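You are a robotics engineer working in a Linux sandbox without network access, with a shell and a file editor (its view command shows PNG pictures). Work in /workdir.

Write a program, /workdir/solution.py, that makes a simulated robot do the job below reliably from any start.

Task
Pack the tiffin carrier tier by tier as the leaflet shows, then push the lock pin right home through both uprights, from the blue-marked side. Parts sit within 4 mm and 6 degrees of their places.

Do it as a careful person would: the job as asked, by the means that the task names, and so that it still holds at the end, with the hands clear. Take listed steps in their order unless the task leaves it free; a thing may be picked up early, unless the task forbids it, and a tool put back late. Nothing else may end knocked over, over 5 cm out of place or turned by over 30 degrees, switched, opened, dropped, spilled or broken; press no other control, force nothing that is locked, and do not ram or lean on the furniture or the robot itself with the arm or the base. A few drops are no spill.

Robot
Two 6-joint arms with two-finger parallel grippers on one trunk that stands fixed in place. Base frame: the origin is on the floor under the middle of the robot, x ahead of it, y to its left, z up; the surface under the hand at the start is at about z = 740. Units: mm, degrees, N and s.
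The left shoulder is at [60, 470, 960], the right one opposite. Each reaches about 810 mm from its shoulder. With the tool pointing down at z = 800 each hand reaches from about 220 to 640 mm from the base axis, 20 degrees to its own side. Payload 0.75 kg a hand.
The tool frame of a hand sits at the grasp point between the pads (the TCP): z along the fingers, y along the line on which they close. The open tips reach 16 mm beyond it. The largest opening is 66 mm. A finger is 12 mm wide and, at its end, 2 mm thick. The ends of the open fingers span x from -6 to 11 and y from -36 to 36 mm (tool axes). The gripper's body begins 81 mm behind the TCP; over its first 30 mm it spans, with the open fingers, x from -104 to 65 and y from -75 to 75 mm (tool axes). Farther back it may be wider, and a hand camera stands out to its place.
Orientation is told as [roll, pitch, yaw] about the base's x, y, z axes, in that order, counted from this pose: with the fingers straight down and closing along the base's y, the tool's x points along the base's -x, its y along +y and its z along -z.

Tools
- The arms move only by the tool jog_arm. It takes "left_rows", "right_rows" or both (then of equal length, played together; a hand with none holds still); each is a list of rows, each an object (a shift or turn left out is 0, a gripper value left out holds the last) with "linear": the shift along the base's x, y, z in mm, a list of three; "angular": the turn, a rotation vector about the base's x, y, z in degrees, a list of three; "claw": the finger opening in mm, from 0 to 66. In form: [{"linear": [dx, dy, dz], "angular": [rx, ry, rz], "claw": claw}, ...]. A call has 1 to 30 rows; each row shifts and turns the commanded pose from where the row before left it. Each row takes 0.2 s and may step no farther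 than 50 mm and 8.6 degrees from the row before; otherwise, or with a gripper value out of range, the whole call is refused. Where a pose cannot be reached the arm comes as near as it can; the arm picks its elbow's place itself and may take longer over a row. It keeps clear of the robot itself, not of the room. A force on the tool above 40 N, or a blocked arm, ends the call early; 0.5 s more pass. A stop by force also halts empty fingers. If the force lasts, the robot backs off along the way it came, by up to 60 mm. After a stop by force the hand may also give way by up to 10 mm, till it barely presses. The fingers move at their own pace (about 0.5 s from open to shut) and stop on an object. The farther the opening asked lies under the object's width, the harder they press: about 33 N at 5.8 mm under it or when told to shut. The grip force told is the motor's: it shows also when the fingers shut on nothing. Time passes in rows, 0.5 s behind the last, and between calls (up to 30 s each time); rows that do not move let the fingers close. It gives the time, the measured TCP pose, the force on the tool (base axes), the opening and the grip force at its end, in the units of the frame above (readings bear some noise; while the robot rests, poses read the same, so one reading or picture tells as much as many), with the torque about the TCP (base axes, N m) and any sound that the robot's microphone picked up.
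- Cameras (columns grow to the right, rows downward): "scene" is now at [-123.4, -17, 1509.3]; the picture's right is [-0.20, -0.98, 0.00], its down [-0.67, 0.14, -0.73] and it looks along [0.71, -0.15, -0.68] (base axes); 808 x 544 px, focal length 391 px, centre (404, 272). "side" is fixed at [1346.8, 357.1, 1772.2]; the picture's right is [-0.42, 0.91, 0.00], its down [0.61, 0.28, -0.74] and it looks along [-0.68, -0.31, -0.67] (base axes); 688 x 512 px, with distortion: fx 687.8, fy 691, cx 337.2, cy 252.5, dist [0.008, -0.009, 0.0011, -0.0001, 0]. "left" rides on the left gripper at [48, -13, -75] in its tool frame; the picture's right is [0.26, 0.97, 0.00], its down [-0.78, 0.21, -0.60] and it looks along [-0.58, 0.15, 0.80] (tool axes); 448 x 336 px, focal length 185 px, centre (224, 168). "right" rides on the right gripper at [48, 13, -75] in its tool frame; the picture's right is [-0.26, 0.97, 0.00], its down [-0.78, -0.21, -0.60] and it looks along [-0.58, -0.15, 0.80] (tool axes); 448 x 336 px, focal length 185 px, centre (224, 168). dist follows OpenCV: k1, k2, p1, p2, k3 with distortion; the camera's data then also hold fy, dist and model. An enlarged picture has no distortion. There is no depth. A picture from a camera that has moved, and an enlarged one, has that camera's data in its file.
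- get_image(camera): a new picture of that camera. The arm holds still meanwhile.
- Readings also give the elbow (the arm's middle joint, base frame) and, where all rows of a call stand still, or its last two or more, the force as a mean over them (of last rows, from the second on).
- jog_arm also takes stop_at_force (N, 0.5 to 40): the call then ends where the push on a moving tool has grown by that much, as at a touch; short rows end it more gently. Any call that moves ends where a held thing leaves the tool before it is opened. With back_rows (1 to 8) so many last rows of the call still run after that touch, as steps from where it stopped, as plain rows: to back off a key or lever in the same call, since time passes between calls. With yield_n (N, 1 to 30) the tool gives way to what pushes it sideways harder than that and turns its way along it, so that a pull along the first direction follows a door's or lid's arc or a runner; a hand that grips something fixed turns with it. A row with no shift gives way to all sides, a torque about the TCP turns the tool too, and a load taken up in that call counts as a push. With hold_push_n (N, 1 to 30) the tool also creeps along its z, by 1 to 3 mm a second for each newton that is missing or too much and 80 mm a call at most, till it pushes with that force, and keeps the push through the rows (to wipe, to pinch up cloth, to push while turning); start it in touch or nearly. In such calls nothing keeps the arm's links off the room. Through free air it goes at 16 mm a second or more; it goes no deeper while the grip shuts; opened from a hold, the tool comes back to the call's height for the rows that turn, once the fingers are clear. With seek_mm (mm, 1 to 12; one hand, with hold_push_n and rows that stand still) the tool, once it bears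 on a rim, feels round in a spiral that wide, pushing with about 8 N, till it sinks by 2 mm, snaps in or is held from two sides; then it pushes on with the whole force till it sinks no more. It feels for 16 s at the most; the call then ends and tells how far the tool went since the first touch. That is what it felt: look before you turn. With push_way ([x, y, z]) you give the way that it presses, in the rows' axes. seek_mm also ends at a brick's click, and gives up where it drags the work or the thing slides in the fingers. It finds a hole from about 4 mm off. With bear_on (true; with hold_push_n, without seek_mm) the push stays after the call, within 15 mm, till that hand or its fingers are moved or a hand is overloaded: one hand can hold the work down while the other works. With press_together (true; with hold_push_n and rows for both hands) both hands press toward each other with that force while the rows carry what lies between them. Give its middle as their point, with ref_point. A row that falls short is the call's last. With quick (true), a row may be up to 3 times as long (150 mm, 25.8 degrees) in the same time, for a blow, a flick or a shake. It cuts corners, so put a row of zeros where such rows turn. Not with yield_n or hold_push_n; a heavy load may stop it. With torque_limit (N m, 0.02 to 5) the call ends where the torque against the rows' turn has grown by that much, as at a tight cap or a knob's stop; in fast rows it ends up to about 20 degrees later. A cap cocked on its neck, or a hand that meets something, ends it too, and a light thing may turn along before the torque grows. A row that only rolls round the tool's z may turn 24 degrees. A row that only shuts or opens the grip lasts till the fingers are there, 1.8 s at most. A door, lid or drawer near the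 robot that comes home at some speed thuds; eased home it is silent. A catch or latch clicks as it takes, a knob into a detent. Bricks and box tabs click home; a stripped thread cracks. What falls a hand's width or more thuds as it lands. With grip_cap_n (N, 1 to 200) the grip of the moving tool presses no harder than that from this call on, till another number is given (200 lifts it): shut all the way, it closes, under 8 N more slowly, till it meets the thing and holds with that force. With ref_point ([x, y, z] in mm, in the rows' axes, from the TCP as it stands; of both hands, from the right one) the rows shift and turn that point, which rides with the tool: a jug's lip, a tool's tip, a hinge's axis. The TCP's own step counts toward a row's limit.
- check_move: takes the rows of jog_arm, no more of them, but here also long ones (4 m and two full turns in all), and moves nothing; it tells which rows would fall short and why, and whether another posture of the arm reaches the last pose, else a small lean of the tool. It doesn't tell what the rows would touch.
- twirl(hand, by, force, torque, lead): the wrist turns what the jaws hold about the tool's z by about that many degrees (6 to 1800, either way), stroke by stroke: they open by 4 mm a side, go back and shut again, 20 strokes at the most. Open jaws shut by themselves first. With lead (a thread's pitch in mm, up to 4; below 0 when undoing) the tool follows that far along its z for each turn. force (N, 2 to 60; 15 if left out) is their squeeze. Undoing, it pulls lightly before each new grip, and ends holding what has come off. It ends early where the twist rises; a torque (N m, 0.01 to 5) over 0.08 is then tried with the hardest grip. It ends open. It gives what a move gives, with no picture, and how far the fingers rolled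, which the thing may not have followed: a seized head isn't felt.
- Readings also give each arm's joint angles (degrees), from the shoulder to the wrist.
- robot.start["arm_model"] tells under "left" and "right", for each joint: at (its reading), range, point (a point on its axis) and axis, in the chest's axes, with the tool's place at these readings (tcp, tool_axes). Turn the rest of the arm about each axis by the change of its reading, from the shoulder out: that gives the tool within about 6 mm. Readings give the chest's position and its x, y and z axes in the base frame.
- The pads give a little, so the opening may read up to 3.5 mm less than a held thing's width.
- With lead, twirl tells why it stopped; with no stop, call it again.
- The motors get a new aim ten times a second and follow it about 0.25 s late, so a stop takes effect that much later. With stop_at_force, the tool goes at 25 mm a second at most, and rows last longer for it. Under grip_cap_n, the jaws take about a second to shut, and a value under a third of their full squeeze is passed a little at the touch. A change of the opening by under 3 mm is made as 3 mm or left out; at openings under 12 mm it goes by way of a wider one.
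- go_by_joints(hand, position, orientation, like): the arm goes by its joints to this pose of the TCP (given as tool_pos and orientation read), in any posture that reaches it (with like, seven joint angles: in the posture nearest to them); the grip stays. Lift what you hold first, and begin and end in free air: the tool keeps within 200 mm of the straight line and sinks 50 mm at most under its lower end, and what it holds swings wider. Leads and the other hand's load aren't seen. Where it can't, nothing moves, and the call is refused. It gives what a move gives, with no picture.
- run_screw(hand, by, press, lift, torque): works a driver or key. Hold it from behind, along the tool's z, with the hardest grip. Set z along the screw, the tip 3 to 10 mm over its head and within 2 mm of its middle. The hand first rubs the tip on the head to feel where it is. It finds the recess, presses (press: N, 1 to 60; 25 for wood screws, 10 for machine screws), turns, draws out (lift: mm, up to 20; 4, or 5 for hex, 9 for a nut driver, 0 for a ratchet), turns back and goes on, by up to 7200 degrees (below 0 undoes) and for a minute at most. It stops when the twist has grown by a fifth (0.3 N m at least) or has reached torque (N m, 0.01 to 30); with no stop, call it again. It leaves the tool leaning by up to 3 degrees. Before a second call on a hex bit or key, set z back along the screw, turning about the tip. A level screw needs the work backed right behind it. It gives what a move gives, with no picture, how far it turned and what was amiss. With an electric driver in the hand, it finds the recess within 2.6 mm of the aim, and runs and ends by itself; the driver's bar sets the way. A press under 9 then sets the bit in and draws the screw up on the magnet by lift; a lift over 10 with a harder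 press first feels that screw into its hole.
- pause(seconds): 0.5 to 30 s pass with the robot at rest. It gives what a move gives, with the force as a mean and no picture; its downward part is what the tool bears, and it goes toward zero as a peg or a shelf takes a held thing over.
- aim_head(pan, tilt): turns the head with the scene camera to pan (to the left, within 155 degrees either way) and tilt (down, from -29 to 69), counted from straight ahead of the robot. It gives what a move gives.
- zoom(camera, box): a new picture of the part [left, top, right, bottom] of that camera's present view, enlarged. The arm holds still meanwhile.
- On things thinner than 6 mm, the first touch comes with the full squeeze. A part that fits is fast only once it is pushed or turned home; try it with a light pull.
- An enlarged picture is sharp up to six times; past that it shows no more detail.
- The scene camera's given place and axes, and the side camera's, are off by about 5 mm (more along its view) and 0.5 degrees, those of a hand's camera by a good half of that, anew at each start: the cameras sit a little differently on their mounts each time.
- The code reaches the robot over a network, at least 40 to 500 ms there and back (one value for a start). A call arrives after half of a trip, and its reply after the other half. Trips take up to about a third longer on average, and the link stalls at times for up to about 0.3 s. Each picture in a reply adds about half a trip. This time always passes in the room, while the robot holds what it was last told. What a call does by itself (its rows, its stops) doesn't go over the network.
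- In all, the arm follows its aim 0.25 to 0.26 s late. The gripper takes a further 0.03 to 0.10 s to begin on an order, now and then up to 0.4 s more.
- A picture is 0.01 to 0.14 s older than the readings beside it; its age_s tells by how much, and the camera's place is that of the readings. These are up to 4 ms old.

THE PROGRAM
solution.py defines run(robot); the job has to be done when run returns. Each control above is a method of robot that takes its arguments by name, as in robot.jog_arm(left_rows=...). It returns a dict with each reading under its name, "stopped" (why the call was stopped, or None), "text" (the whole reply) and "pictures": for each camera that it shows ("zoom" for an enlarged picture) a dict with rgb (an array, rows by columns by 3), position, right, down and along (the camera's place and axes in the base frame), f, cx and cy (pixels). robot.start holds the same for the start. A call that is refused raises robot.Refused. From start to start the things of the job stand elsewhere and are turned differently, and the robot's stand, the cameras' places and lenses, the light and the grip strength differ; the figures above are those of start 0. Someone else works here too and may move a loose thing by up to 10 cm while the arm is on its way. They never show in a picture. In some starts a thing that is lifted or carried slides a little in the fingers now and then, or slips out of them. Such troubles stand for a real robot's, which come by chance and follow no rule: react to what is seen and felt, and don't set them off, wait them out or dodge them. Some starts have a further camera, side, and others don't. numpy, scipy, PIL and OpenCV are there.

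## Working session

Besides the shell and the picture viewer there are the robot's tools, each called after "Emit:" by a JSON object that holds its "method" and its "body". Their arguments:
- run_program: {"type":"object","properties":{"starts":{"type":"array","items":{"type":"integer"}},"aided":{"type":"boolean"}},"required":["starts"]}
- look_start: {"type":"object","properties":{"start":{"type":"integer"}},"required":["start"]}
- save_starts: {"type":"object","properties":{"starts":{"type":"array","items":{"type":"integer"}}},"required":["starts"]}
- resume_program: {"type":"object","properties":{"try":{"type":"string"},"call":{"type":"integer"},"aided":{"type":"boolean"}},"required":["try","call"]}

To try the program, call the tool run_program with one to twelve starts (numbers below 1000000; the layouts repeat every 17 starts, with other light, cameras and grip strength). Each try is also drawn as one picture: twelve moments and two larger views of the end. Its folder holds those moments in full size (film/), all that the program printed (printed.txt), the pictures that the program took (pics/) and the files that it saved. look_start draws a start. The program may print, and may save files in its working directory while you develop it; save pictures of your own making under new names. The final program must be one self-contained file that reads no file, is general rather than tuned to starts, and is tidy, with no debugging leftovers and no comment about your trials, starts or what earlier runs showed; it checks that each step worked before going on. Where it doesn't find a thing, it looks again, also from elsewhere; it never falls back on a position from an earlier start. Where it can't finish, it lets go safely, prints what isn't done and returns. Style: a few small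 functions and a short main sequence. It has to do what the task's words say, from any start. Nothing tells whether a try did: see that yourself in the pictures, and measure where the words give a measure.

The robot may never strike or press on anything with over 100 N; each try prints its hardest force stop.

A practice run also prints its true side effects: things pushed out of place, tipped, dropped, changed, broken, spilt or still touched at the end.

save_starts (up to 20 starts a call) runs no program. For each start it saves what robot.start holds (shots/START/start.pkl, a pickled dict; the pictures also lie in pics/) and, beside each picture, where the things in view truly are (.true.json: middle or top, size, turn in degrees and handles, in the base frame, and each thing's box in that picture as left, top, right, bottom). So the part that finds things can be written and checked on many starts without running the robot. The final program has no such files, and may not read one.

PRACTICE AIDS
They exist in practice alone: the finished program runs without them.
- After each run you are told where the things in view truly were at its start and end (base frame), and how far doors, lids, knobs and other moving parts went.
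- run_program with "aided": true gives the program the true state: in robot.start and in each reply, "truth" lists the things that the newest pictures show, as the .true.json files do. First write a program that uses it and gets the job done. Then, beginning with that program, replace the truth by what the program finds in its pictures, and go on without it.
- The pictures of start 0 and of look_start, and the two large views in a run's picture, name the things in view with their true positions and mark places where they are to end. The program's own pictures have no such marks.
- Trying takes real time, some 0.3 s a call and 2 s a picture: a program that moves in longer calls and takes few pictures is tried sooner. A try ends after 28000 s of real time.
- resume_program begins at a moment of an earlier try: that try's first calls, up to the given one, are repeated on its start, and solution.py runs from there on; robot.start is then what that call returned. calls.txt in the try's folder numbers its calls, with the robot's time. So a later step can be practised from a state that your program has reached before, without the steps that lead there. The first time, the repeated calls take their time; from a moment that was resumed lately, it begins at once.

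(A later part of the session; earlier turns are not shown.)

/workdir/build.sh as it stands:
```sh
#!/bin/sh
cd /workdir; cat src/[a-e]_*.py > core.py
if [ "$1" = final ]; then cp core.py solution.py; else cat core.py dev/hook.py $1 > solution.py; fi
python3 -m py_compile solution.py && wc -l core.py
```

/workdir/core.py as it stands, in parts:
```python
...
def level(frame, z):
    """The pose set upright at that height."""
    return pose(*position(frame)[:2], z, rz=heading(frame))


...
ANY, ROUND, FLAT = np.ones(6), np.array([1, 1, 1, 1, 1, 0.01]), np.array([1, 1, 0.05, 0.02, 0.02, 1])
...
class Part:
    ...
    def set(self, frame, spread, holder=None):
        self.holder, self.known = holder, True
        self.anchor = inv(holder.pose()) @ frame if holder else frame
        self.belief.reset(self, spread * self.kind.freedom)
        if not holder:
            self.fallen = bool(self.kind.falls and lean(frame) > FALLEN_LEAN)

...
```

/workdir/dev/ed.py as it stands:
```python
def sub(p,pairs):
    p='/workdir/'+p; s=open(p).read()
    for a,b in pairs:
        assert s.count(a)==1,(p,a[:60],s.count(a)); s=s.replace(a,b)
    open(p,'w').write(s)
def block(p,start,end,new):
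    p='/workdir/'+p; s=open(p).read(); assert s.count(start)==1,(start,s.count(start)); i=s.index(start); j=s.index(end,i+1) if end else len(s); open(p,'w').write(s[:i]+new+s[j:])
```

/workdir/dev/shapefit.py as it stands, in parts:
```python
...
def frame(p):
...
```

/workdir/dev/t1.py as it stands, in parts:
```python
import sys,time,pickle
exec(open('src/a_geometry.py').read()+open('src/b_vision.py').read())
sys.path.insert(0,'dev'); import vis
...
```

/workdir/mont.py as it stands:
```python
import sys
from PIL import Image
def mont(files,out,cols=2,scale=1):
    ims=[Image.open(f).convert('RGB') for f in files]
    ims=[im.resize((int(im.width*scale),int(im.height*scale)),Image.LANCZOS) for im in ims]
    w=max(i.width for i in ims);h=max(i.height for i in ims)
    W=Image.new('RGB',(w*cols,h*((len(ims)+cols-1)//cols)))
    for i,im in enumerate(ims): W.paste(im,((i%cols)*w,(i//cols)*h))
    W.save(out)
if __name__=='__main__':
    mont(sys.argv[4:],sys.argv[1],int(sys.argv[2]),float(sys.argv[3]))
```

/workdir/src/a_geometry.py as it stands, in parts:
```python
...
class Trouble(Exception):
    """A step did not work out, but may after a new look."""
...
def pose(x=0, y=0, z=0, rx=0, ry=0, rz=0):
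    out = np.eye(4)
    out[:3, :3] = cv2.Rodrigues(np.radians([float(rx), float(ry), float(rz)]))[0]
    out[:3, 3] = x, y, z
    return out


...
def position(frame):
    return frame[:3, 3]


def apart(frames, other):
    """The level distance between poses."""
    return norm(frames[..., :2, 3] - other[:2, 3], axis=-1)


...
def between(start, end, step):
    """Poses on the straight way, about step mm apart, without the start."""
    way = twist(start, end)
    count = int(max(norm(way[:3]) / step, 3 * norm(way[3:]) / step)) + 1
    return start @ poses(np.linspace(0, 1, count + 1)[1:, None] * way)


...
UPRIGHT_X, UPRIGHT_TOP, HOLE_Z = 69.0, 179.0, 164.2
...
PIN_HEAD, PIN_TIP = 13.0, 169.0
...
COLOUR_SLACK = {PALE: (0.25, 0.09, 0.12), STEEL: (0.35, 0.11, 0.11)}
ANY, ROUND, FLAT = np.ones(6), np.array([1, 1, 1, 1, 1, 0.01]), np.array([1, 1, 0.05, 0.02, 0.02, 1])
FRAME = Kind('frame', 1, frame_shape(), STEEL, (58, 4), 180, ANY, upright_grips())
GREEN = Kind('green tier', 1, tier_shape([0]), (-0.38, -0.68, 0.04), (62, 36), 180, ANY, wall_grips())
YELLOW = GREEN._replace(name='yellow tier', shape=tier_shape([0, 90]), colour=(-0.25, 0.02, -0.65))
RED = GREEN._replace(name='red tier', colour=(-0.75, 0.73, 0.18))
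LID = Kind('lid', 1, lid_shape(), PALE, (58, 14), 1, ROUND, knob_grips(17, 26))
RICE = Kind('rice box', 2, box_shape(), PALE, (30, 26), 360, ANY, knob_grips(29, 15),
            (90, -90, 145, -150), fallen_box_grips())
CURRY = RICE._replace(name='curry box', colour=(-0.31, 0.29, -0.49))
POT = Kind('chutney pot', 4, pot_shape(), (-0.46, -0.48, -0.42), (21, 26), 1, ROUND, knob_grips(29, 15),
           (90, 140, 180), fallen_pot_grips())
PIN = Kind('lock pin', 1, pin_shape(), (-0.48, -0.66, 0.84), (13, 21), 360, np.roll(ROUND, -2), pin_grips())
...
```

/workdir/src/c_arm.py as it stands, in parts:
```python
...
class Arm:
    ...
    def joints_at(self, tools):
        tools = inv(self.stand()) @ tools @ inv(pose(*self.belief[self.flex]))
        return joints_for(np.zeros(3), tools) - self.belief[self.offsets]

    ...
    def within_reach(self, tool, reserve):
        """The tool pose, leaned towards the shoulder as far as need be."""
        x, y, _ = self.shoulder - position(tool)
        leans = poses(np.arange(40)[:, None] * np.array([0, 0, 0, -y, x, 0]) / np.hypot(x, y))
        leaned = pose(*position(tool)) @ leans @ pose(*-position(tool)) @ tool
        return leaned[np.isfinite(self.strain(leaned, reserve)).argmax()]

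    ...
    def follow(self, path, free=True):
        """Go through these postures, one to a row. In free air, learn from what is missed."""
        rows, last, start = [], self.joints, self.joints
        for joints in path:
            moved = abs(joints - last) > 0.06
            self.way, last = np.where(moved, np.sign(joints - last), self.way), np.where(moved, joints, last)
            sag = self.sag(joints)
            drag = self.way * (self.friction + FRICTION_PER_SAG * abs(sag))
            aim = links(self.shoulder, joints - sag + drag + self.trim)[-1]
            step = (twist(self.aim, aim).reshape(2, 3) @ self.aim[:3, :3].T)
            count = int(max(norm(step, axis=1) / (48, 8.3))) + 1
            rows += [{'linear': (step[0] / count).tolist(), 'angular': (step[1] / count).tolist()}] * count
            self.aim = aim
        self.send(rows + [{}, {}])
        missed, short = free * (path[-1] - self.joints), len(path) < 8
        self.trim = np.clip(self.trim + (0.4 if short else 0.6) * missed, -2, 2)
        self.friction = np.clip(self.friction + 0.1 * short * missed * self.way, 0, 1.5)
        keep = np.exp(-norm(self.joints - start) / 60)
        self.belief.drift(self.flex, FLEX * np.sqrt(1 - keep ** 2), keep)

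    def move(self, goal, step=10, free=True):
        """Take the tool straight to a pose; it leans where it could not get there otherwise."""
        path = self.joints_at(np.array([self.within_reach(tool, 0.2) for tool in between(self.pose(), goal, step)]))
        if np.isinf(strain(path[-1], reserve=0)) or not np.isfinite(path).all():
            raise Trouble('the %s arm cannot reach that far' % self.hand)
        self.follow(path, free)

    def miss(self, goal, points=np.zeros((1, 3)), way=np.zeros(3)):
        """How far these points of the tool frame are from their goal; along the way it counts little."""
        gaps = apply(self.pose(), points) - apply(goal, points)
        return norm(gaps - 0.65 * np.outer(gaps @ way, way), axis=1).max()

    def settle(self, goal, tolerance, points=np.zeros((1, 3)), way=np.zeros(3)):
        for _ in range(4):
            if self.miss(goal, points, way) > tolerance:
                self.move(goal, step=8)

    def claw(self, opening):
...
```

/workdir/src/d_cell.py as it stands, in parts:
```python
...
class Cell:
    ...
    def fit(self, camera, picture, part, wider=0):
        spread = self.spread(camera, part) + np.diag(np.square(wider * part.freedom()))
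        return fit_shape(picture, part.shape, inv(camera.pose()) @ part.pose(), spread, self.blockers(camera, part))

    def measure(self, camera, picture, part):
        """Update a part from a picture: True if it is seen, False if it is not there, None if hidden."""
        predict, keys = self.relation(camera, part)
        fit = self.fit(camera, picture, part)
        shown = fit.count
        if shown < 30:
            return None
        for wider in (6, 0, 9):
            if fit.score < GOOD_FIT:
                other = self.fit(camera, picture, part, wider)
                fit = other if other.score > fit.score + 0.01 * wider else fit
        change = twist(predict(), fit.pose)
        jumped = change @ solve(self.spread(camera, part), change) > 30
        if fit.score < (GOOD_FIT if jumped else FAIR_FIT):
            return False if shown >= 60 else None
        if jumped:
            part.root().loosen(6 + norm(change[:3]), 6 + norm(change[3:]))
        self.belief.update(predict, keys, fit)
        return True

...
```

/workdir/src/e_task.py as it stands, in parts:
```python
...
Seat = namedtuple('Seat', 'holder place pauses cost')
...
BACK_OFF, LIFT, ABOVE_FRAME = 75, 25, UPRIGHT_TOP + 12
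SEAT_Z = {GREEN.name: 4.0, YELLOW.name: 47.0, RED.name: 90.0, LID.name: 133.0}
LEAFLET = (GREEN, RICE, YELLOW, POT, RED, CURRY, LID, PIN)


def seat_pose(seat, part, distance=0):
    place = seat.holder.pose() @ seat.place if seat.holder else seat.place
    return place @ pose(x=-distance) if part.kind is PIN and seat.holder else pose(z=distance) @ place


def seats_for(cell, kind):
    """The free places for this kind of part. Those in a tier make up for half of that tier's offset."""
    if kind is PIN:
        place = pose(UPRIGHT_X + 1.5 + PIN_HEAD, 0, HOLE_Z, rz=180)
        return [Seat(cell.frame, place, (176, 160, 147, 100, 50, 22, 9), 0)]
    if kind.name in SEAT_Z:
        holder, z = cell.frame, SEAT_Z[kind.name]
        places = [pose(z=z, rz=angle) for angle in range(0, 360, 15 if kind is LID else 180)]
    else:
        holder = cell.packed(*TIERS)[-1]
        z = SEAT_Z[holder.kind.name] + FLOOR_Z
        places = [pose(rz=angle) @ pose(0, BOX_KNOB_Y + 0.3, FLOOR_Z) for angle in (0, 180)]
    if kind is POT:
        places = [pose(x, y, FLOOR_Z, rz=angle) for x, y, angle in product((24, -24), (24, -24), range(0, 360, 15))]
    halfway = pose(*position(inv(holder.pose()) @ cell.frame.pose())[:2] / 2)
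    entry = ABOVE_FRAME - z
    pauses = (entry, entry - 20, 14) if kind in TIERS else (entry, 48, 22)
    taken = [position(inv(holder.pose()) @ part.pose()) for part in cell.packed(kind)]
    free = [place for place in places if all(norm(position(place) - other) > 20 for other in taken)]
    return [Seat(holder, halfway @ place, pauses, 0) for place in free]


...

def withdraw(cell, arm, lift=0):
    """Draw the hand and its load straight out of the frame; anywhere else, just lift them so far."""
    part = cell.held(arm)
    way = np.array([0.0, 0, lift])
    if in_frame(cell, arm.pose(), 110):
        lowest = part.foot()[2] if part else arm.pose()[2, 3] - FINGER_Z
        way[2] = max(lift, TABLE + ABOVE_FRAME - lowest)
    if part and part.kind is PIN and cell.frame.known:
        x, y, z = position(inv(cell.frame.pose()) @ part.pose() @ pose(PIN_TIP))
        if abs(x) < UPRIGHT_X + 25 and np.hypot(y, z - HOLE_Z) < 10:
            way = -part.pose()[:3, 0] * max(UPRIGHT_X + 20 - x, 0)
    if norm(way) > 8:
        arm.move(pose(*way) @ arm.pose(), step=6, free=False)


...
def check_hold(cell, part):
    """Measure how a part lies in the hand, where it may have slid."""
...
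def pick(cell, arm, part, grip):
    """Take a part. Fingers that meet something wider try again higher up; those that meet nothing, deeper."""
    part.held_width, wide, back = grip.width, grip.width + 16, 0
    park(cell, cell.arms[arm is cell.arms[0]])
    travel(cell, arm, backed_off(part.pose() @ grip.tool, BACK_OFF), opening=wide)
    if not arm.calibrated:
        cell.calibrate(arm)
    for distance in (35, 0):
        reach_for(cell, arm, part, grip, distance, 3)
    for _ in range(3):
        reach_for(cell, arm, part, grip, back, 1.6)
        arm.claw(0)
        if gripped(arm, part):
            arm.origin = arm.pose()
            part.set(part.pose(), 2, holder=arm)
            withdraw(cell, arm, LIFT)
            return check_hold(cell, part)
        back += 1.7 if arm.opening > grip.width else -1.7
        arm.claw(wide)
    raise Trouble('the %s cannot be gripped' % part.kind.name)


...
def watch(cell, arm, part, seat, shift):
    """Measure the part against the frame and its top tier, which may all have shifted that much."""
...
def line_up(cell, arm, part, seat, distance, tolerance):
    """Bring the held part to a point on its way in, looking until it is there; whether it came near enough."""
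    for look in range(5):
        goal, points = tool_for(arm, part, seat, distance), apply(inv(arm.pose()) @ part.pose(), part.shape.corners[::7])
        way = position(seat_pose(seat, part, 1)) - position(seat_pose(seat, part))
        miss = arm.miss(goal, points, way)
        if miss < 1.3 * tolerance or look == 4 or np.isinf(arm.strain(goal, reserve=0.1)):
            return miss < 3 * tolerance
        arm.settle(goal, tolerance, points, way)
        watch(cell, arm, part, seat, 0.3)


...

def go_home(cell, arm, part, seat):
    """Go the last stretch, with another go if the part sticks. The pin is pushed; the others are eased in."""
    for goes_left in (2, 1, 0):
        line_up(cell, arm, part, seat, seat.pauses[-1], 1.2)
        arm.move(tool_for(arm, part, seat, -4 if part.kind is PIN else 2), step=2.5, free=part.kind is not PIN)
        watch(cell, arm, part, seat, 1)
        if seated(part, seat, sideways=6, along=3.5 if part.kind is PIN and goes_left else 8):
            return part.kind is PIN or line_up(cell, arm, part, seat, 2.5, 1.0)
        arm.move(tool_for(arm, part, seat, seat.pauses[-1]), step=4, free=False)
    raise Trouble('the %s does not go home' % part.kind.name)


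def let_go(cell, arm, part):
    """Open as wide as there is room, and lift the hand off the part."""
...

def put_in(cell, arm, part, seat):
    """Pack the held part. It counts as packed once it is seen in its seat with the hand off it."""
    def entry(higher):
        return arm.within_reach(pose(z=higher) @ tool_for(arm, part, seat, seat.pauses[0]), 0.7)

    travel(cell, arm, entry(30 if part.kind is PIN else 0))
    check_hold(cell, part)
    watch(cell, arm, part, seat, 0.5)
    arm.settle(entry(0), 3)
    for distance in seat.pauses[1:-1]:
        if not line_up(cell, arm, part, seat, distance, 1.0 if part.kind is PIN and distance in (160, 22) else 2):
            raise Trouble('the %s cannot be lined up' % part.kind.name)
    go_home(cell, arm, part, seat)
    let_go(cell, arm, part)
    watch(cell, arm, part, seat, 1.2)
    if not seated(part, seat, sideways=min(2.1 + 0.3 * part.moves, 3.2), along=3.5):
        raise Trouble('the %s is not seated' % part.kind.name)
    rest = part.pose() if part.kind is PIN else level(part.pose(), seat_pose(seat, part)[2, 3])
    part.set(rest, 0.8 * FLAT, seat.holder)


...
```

```bash
cd /workdir && python3 - <<'E'
import sys; sys.path.insert(0,'dev')
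from ed import sub
sub('src/a_geometry.py',[("np.array([1, 1, 0.05, 0.02, 0.02, 1])","np.array([1, 1, 0.01, 0.01, 0.01, 1])")])
sub('src/c_arm.py',[
("""        missed, short = free * (path[-1] - self.joints), len(path) < 8""","""        missed, short = free * (path[-1] - self.joints), len(path) < 10"""),
('''        """Take the tool straight to a pose; it leans where it could not get there otherwise."""
        path = self.joints_at(np.array([self.within_reach(tool, 0.2) for tool in between(self.pose(), goal, step)]))
''','''        """Take the tool straight to a pose; it leans where it could not get there otherwise.

        A short first step and a wait let joints that reverse catch up, or the tool would swerve.
        """
        fine = between(self.pose(), goal, 1.5)
        tools = [fine[0]] * 2 * (len(fine) > 2) + list(between(self.pose(), goal, step))
        path = self.joints_at(np.array([self.within_reach(tool, 0.2) for tool in tools]))
'''),
("""    def settle(self, goal, tolerance, points=np.zeros((1, 3)), way=np.zeros(3)):
        for _ in range(4):
            if self.miss(goal, points, way) > tolerance:
                self.move(goal, step=8)
""","""    def settle(self, goal, tolerance, points=np.zeros((1, 3)), way=np.zeros(3), step=8):
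        for _ in range(4):
            if self.miss(goal, points, way) > tolerance:
                self.move(goal, step)
""")])
sub('src/d_cell.py',[("""fit = other if other.score > fit.score + 0.01 * wider else fit""","""fit = other if (other.score - fit.score) * np.sqrt(other.count) > 0.2 * wider else fit""")])
sub('src/e_task.py',[
("""        place = pose(UPRIGHT_X + 1.5 + PIN_HEAD, 0, HOLE_Z, rz=180)
        return [Seat(cell.frame, place, (176, 160, 147, 100, 50, 22, 9), 0)]
""","""        return [Seat(cell.frame, PIN_HOME, PIN_PAUSES, 0)]
"""),
("""LEAFLET = (GREEN, RICE, YELLOW, POT, RED, CURRY, LID, PIN)
""","""PIN_HOME = pose(UPRIGHT_X + 1.5 + PIN_HEAD, 0, HOLE_Z, rz=180)
PIN_CLEAR, PIN_BEFORE_HOLES, PIN_THROUGH = 176, (160, 22), 12
PIN_PAUSES = (PIN_CLEAR, 160, 147, 100, 50, 22, 10, 9)
LEAFLET = (GREEN, RICE, YELLOW, POT, RED, CURRY, LID, PIN)
"""),
("""def withdraw(cell, arm, lift=0):
""",'''def pin_gap(cell, part):
    """How far from home a pin is whose head lies about in line with the holes; infinite for anything else."""
    if not part or part.kind is not PIN or not cell.frame.known:
        return np.inf
    x, y, z = position(inv(cell.frame.pose() @ PIN_HOME) @ part.pose())
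    return -x if x < 20 and np.hypot(y, z) < 30 else np.inf


def withdraw(cell, arm, lift=0):
'''),
("""    if part and part.kind is PIN and cell.frame.known:
        x, y, z = position(inv(cell.frame.pose()) @ part.pose() @ pose(PIN_TIP))
        if abs(x) < UPRIGHT_X + 25 and np.hypot(y, z - HOLE_Z) < 10:
            way = -part.pose()[:3, 0] * max(UPRIGHT_X + 20 - x, 0)
""","""    if pin_gap(cell, part) < PIN_CLEAR:
        way = position(cell.frame.pose() @ PIN_HOME @ pose(-PIN_CLEAR)) - position(part.pose())
"""),
("""            withdraw(cell, arm, LIFT)
            return check_hold(cell, part)
""","""            if pin_gap(cell, part) > PIN_THROUGH:
                withdraw(cell, arm, LIFT)
            return check_hold(cell, part)
"""),
('''    """Bring the held part to a point on its way in, looking until it is there; whether it came near enough."""
    for look in range(5):
''','''    """Bring the held part to a point on its way in, looking until it is there or is seen to push the carrier.

    Tells whether it came near enough.
    """
    start = seat_pose(seat, part)
    for look in range(5):
'''),
("""        arm.settle(goal, tolerance, points, way)
        watch(cell, arm, part, seat, 0.3)
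""","""        arm.settle(goal, tolerance, points, way, step=2.5 if part.kind is PIN else 6)
        watch(cell, arm, part, seat, 0.3)
        if apart(seat_pose(seat, part), start) > 4.5:
            return False
"""),
('''def put_in(cell, arm, part, seat):
    """Pack the held part. It counts as packed once it is seen in its seat with the hand off it."""
    def entry(higher):
''','''def bring_in(cell, arm, part, seat):
    """Carry the held part to the carrier and lead it most of the way in."""
    def entry(higher):
'''),
("""        if not line_up(cell, arm, part, seat, distance, 1.0 if part.kind is PIN and distance in (160, 22) else 2):
            raise Trouble('the %s cannot be lined up' % part.kind.name)
    go_home(cell, arm, part, seat)
""",'''        if not line_up(cell, arm, part, seat, distance, 1 if part.kind is PIN and distance in PIN_BEFORE_HOLES else 2):
            raise Trouble('the %s cannot be lined up' % part.kind.name)


def put_in(cell, arm, part, seat):
    """Pack the held part. It counts as packed once it is seen in its seat with the hand off it."""
    if pin_gap(cell, part) > PIN_THROUGH:
        bring_in(cell, arm, part, seat)
    go_home(cell, arm, part, seat)
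''')])
E
./build.sh; grep -n 'SEATED.*False' -B14 runs/031_start68/log.txt runs/031_start71/log.txt runs/031_start78/log.txt runs/031_start70/log.txt| grep 'seated\|SEATED\|claw' | cut -c1-260
```

```text
1722 core.py
runs/031_start68/log.txt-837-443  701 seated curry box True [-0.3  0.1  2.3  0.8 -0.1  0. ] TRUE [([358.0, -36.0, 829.0], -120.0, 0, [740.0, 919.0]), ([383.0, -50.0, 854.0], -120.0, 1, [837.0, 872.0])]
runs/031_start68/log.txt-840-444  704  claw 33 32.9
runs/031_start68/log.txt:848:447  706 SEATED curry box False [ 0.9  2.5  2.7  6.9 -2.  -0.4] TRUE [([358.0, -36.0, 829.0], -120.0, 0, [740.0, 919.0]), ([383.0, -50.0, 853.0], -120.0, 0, [836.0, 870.0])]
runs/031_start71/log.txt-412-261  518  claw 33 32.7
runs/031_start71/log.txt:420:264  521 SEATED rice box False [ 1.4 -4.2  2.9 -9.5  0.2 -1.6] TRUE [([349.0, -53.0, 829.0], -89.0, 0, [740.0, 919.0]), ([320.0, -53.0, 767.0], 90.0, 0, [750.0, 784.0]), ([377.0, -53.0, 767.0], -90.0, 0, [750.0, 784.0])]
runs/031_start71/log.txt-1078-569 1158  claw 33 32.7
runs/031_start71/log.txt:1086:572 1161 SEATED curry box False [ 1.2  0.1  7.   7.5 -1.5 -0. ] TRUE [([349.0, -53.0, 829.0], -89.0, 0, [740.0, 919.0]), ([321.0, -53.0, 853.0], 91.0, 0, [836.0, 870.0]), ([378.0, -53.0, 853.0], -89.0, 0, [836.0, 870.0])]
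runs/031_start78/log.txt-1200-682 1294  claw 33 32.7
runs/031_start78/log.txt:1208:685 1298 SEATED curry box False [ 1.5 -7.6  9.9 -1.7  0.9  0.8] TRUE [([359.0, -29.0, 829.0], -120.0, 0, [740.0, 919.0]), ([335.0, -15.0, 853.0], 61.0, 0, [836.0, 870.0]), ([385.0, -42.0, 853.0], -119.0, 0, [836.0, 870.0])]
runs/031_start70/log.txt-736-406  627 seated chutney pot True [ 0.7  0.2  0.7  0.6 -0.8 -0.1] TRUE [([351.0, -24.0, 829.0], -120.0, 0, [740.0, 919.0]), ([318.0, -34.0, 810.0], -18.0, 0, [793.0, 827.0]), ([387.0, -14.0, 810.0], -71.0, 0, [793.0, 827.0]), ([342.
runs/031_start70/log.txt-739-407  629  claw 33 33.3
runs/031_start70/log.txt:747:410  632 SEATED chutney pot False [-0.7  4.1  0.4 -0.7  0.2 -0.2] TRUE [([351.0, -24.0, 829.0], -120.0, 0, [740.0, 919.0]), ([318.0, -34.0, 810.0], -18.0, 0, [793.0, 827.0]), ([387.0, -14.0, 810.0], -71.0, 0, [793.0, 827.0]), ([342
```

```bash
cd /workdir && for s in "68 441 447" "71 258 264" "71 566 572" "78 679 685" "70 405 410"; do set -- $s; awk -v a=$2 -v b=$3 '$1>=a && $1<=b' runs/031_start$1/log.txt | grep -v '/frame\|tier\|TRUE' | cut -c1-170; echo; done; cd runs; python3 ../mont.py /tmp/m.png 5 1 031_start68/o0446.jpg 031_start71/o0263.jpg 031_start71/o0571.jpg 031_start78/o0684.jpg 031_start70/o0409.jpg; python3 ../mont.py /tmp/m2.png 3 0.8 031_start68/o0447.jpg 031_start71/o0264.jpg 031_start71/o0572.jpg 031_start78/o0685.jpg 031_start70/o0410.jpg
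```

```text
441  701  move right 8 to [383.5 -44.  875.4] miss [-0.2  0.4  0.1] [ 0.2  0.1 -0. ] q [52. 41. 62.  1. 79. 80.] F [0.6, -1.7, 1.0] o 13.7
442  701    right/curry box True sc 0.83 n 126 d [-0.1  0.7  0.   1.   0.3  0.1] err [0.2 5.9 0.3] h0.6 l0.9/0
443  701    scene/curry box True sc 0.83 n 98 d [ 0.1 -0.7  0.8 -0.3 -0.3  0. ] err [0.3 6.1 1.4] h0.6 l0.8/1
443  701 LINE_UP curry box 2.5 1.0
443  701 LET_GO curry box
444  704  claw 33 32.9
445  706  move right 10 to [384.2 -42.3 921.5] miss [0.9 1.1 1.4] [-0.2  0.1  0.1] q [52. 39. 56.  1. 86. 80.] F [0.6, -0.5, -5.0] o 32.9
446  706    right/curry box True sc 0.82 n 141 d [ 1.5  2.5  3.7  7.1 -3.6 -0.2] err [0.1 6.2 5. ] h0.2 l8.5/0
447  706    scene/curry box True sc 0.69 n 121 d [-2.3  3.3 -9.1 -1.1  1.6 -1. ] err [0.2 5.3 3. ] h-0.1 l7.1/0
447  706 PRINT Looking again: the curry box is not seated
447  706 REGROUP
447  706 PARK
447  706 PARK

258  514  move right 1 to [319.7 -56.1 791.8] miss [-0.   0.5  0.3] [-0.1  0.1 -0. ] q [ 63.  38.  87. -19.  53.  71.] F [-4.8, -9.2, 0.7] o 13.8
259  514    right/rice box True sc 0.72 n 63 d [-0.4 -0.4 -0.7  0.1  0.5 -0.1] err [-2.9 -3.2  1. ] h0.7 l0.4/0
260  514    scene/rice box None sc 0.00 n 0 d [-0. -0.  0. -0.  0. -0.] err [-2.8 -3.2  1. ] h0.7 l0.4/0
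260  514 LET_GO rice box
261  518  claw 33 32.7
262  521  move right 10 to [320.7 -52.5 841.6] miss [-0.1  2.3  4.1] [-0.6 -0.3  0.1] q [ 63.  33.  85. -18.  59.  69.] F [0.2, -0.1, -5.2] o 32.7
263  521    right/rice box True sc 0.79 n 111 d [-0.3 -2.5 -0.6 -9.2  0.2 -0.8] err [-2.5 -2.1  2.6] h-0.3 l9.2/0
264  521    scene/rice box True sc 0.86 n 35 d [-0.5 -1.8 -4.  -0.3 -0.3 -0.8] err [-2.1 -2.2  2.6] h-0.8 l9.4/0
264  521 PRINT Looking again: the rice box is not seated
264  521 REGROUP
264  521 PARK
264  521 PARK

566 1154  move right 1 to [317.6 -56.1 879.1] miss [0.5 0.1 0.1] [0.1 0.2 0.1] q [  58.   34.   75.   -3.   74. -124.] F [6.3, 10.5, -3.9] o 13.8
567 1154    right/curry box True sc 0.79 n 128 d [ 0.1 -0.2  0.3 -0.2 -0.2  0.1] err [-3.4 -3.1  0. ] h-0.5 l0.3/1
568 1154    scene/curry box None sc 0.00 n 0 d [-0.  0.  0.  0. -0. -0.] err [-3.4 -3.3 -0. ] h-0.5 l0.3/1
568 1154 LET_GO curry box
569 1158  claw 33 32.7
570 1161  move right 10 to [318.9 -56.  928.4] miss [1.1 0.6 3.1] [ 0.4 -0.   0.1] q [  58.   31.   70.   -3.   82. -124.] F [0.0, -0.4, -4.9] o 32.7
571 1161    right/curry box True sc 0.78 n 150 d [ 1.3  1.9  1.   7.8 -1.2 -0. ] err [-2.6 -2.6  5.3] h-0.6 l7.8/0
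572 1161    scene/curry box True sc 0.84 n 31 d [-0.9 -2.2  0.5 -0.1  0.2  0. ] err [-2.  -2.7  7.5] h-0.6 l7.7/0
572 1161 PRINT Looking again: the curry box is not seated
572 1161 REGROUP
572 1161 PARK
572 1161 PARK

679 1291  move right 1 to [381.7 -40.8 877.2] miss [0.4 0.1 1.2] [ 0.   0.  -0.3] q [ 55.  42.  61.  -4.  78. -93.] F [-2.7, -2.4, -6.1] o 13.7
680 1291    right/curry box True sc 0.68 n 88 d [ 0.  -0.3 -0.7 -0.1 -0.1 -0.8] err [ 1.2 -0.4 -0.3] h-0.9 l0.2/0
681 1291    scene/curry box True sc 0.92 n 78 d [ 0.6 -1.8  3.5 -0.5 -0.   0.3] err [ 1.5 -1.3  0.2] h-0.7 l0.5/0
681 1291 LET_GO curry box
682 1294  claw 33 32.7
683 1298  move right 10 to [383.1 -38.9 927.1] miss [0.  0.5 2.2] [ 0.2  0.1 -0.3] q [ 55.  40.  55.  -4.  85. -94.] F [-1.2, -1.9, -5.4] o 32.7
684 1298    right/curry box True sc 0.71 n 114 d [ 2.  -3.3  0.5 -7.4 -0.1 -0.1] err [ 1.4 -1.   6.7] h-0.7 l7.5/0
685 1298    scene/curry box True sc 0.78 n 137 d [ 3.8 -9.9  5.9  4.5  0.2  0.5] err [-5.9  0.5  9.9] h0.1 l1.9/0
685 1298 PRINT Looking again: the curry box is not seated
685 1298 REGROUP
685 1298 PARK
685 1298 PARK

405  627    right/chutney pot True sc 0.85 n 101 d [-0.2  0.2  0.7  0.9 -0.2  0. ] err [-4.6 -3.7  0.7] h-0.0 l0.9/1
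406  627    scene/chutney pot True sc 0.87 n 39 d [ 0.5 -2.1  2.8 -0.3 -0.5 -0. ] err [-4.6 -3.8  0.6] h-0.0 l1.0/1
406  627 LINE_UP chutney pot 2.5 1.0
406  627 LET_GO chutney pot
407  629  claw 33 33.3
408  632  move right 9 to [354.1 -61.4 876.6] miss [-0.7 -0.2 -0.6] [0.1 0.2 0.4] q [ 59.  50.  49. -14.  99. 138.] F [1.9, 3.4, -4.4] o 33.3
409  632    right/chutney pot True sc 0.86 n 128 d [-2.7  4.2  0.3 -0.9  1.6  0. ] err [-5.6 -4.9  0.4] h-0.0 l0.6/0
410  632    scene/chutney pot True sc 0.87 n 94 d [ 0.1 -0.  -0.1 -0.4 -0.3 -0. ] err [-5.4 -4.8  0.4] h-0.0 l0.8/0
410  632 PRINT Looking again: the chutney pot is not seated
410  632 REGROUP
410  632 PARK
410  632 PARK
```

View /tmp/m.png

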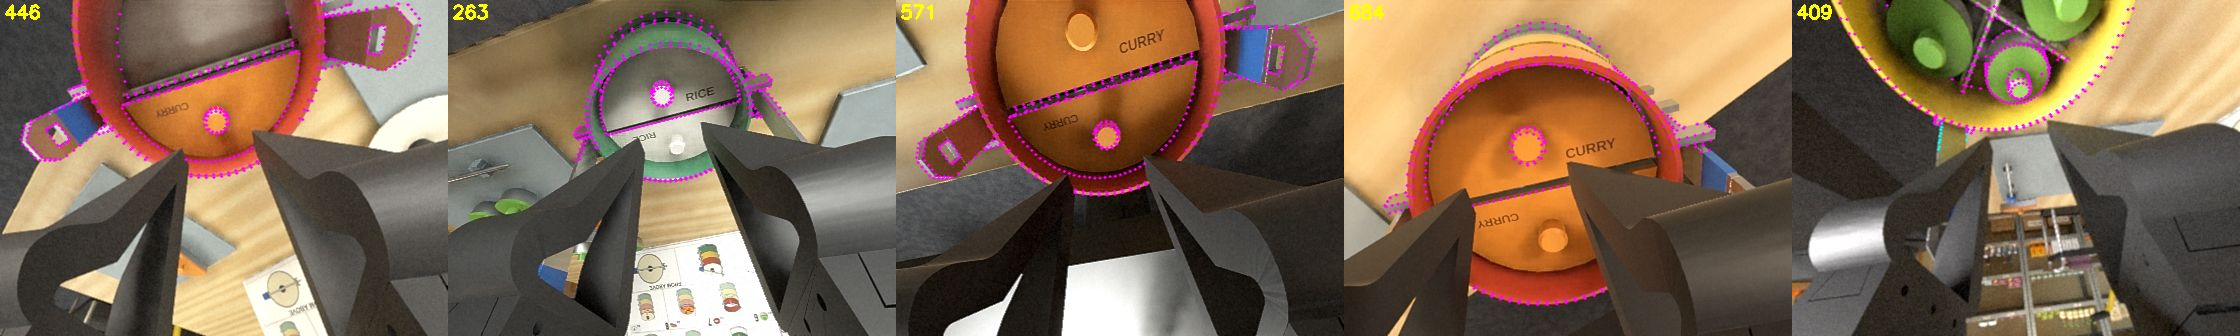

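View /tmp/m2.png

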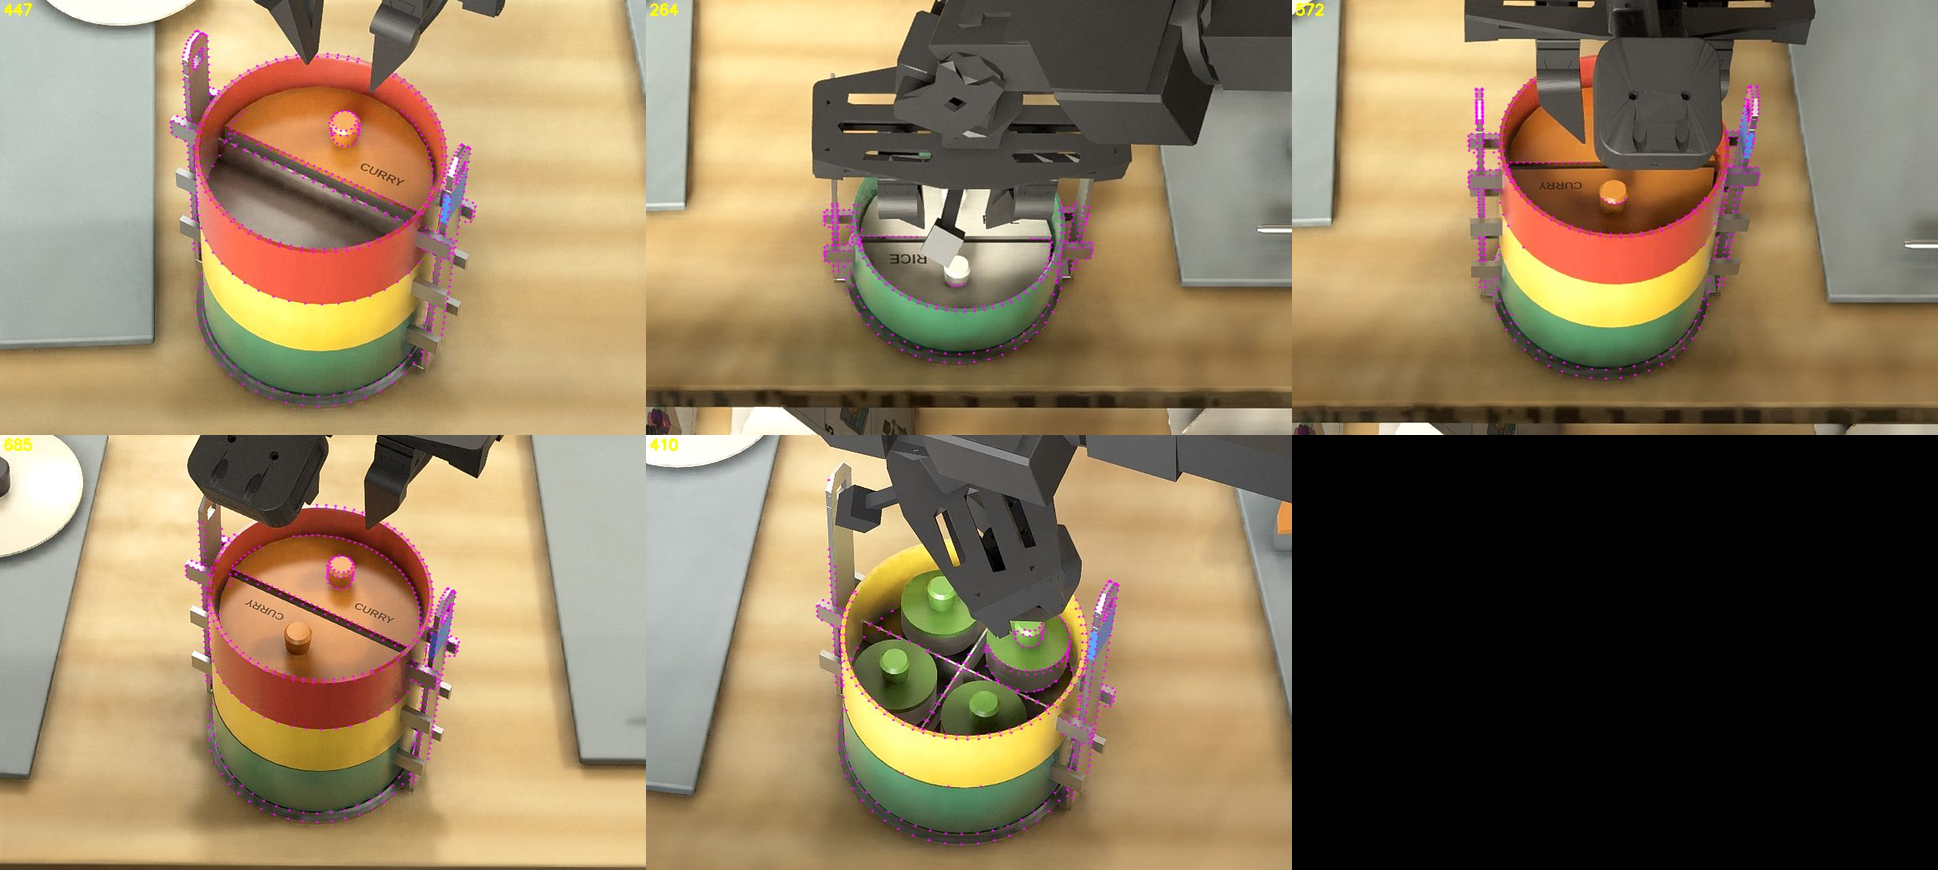

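```bash
cd /workdir && python3 - <<'E'
import sys; sys.path.insert(0,'dev')
from ed import sub
sub('src/e_task.py',[
('''    """Go the last stretch, with another go if the part sticks. The pin is pushed; the others are eased in."""
''','''    """Go the last stretch, with another go if the part sticks. The pin is pushed; the others are eased in.

    Tells whether the part hangs so close over its seat that it will sink flat onto it.
    """
'''),
("return part.kind is PIN or line_up(cell, arm, part, seat, 2.5, 1.0)","return part.kind is not PIN and line_up(cell, arm, part, seat, 2.5, 1.0)"),
("""def go_home(cell""",'''def bedded(part, seat):
    """The part's pose, laid flat on its seat."""
    return seat_pose(seat, part) @ level(inv(seat_pose(seat, part)) @ part.pose(), 0)


def go_home(cell'''),
("""    go_home(cell, arm, part, seat)
    let_go(cell, arm, part)
    watch(cell, arm, part, seat, 1.2)
""","""    sinks_flat = go_home(cell, arm, part, seat)
    let_go(cell, arm, part)
    if sinks_flat:
        part.set(bedded(part, seat), 2.5 * FLAT)
    watch(cell, arm, part, seat, 0.7)
"""),
("""    rest = part.pose() if part.kind is PIN else level(part.pose(), seat_pose(seat, part)[2, 3])
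    part.set(rest, 0.8 * FLAT, seat.holder)
""","""    part.set(part.pose() if part.kind is PIN else bedded(part, seat), 0.8 * FLAT, seat.holder)
""")])
E
./build.sh
```

```text
1731 core.py
```

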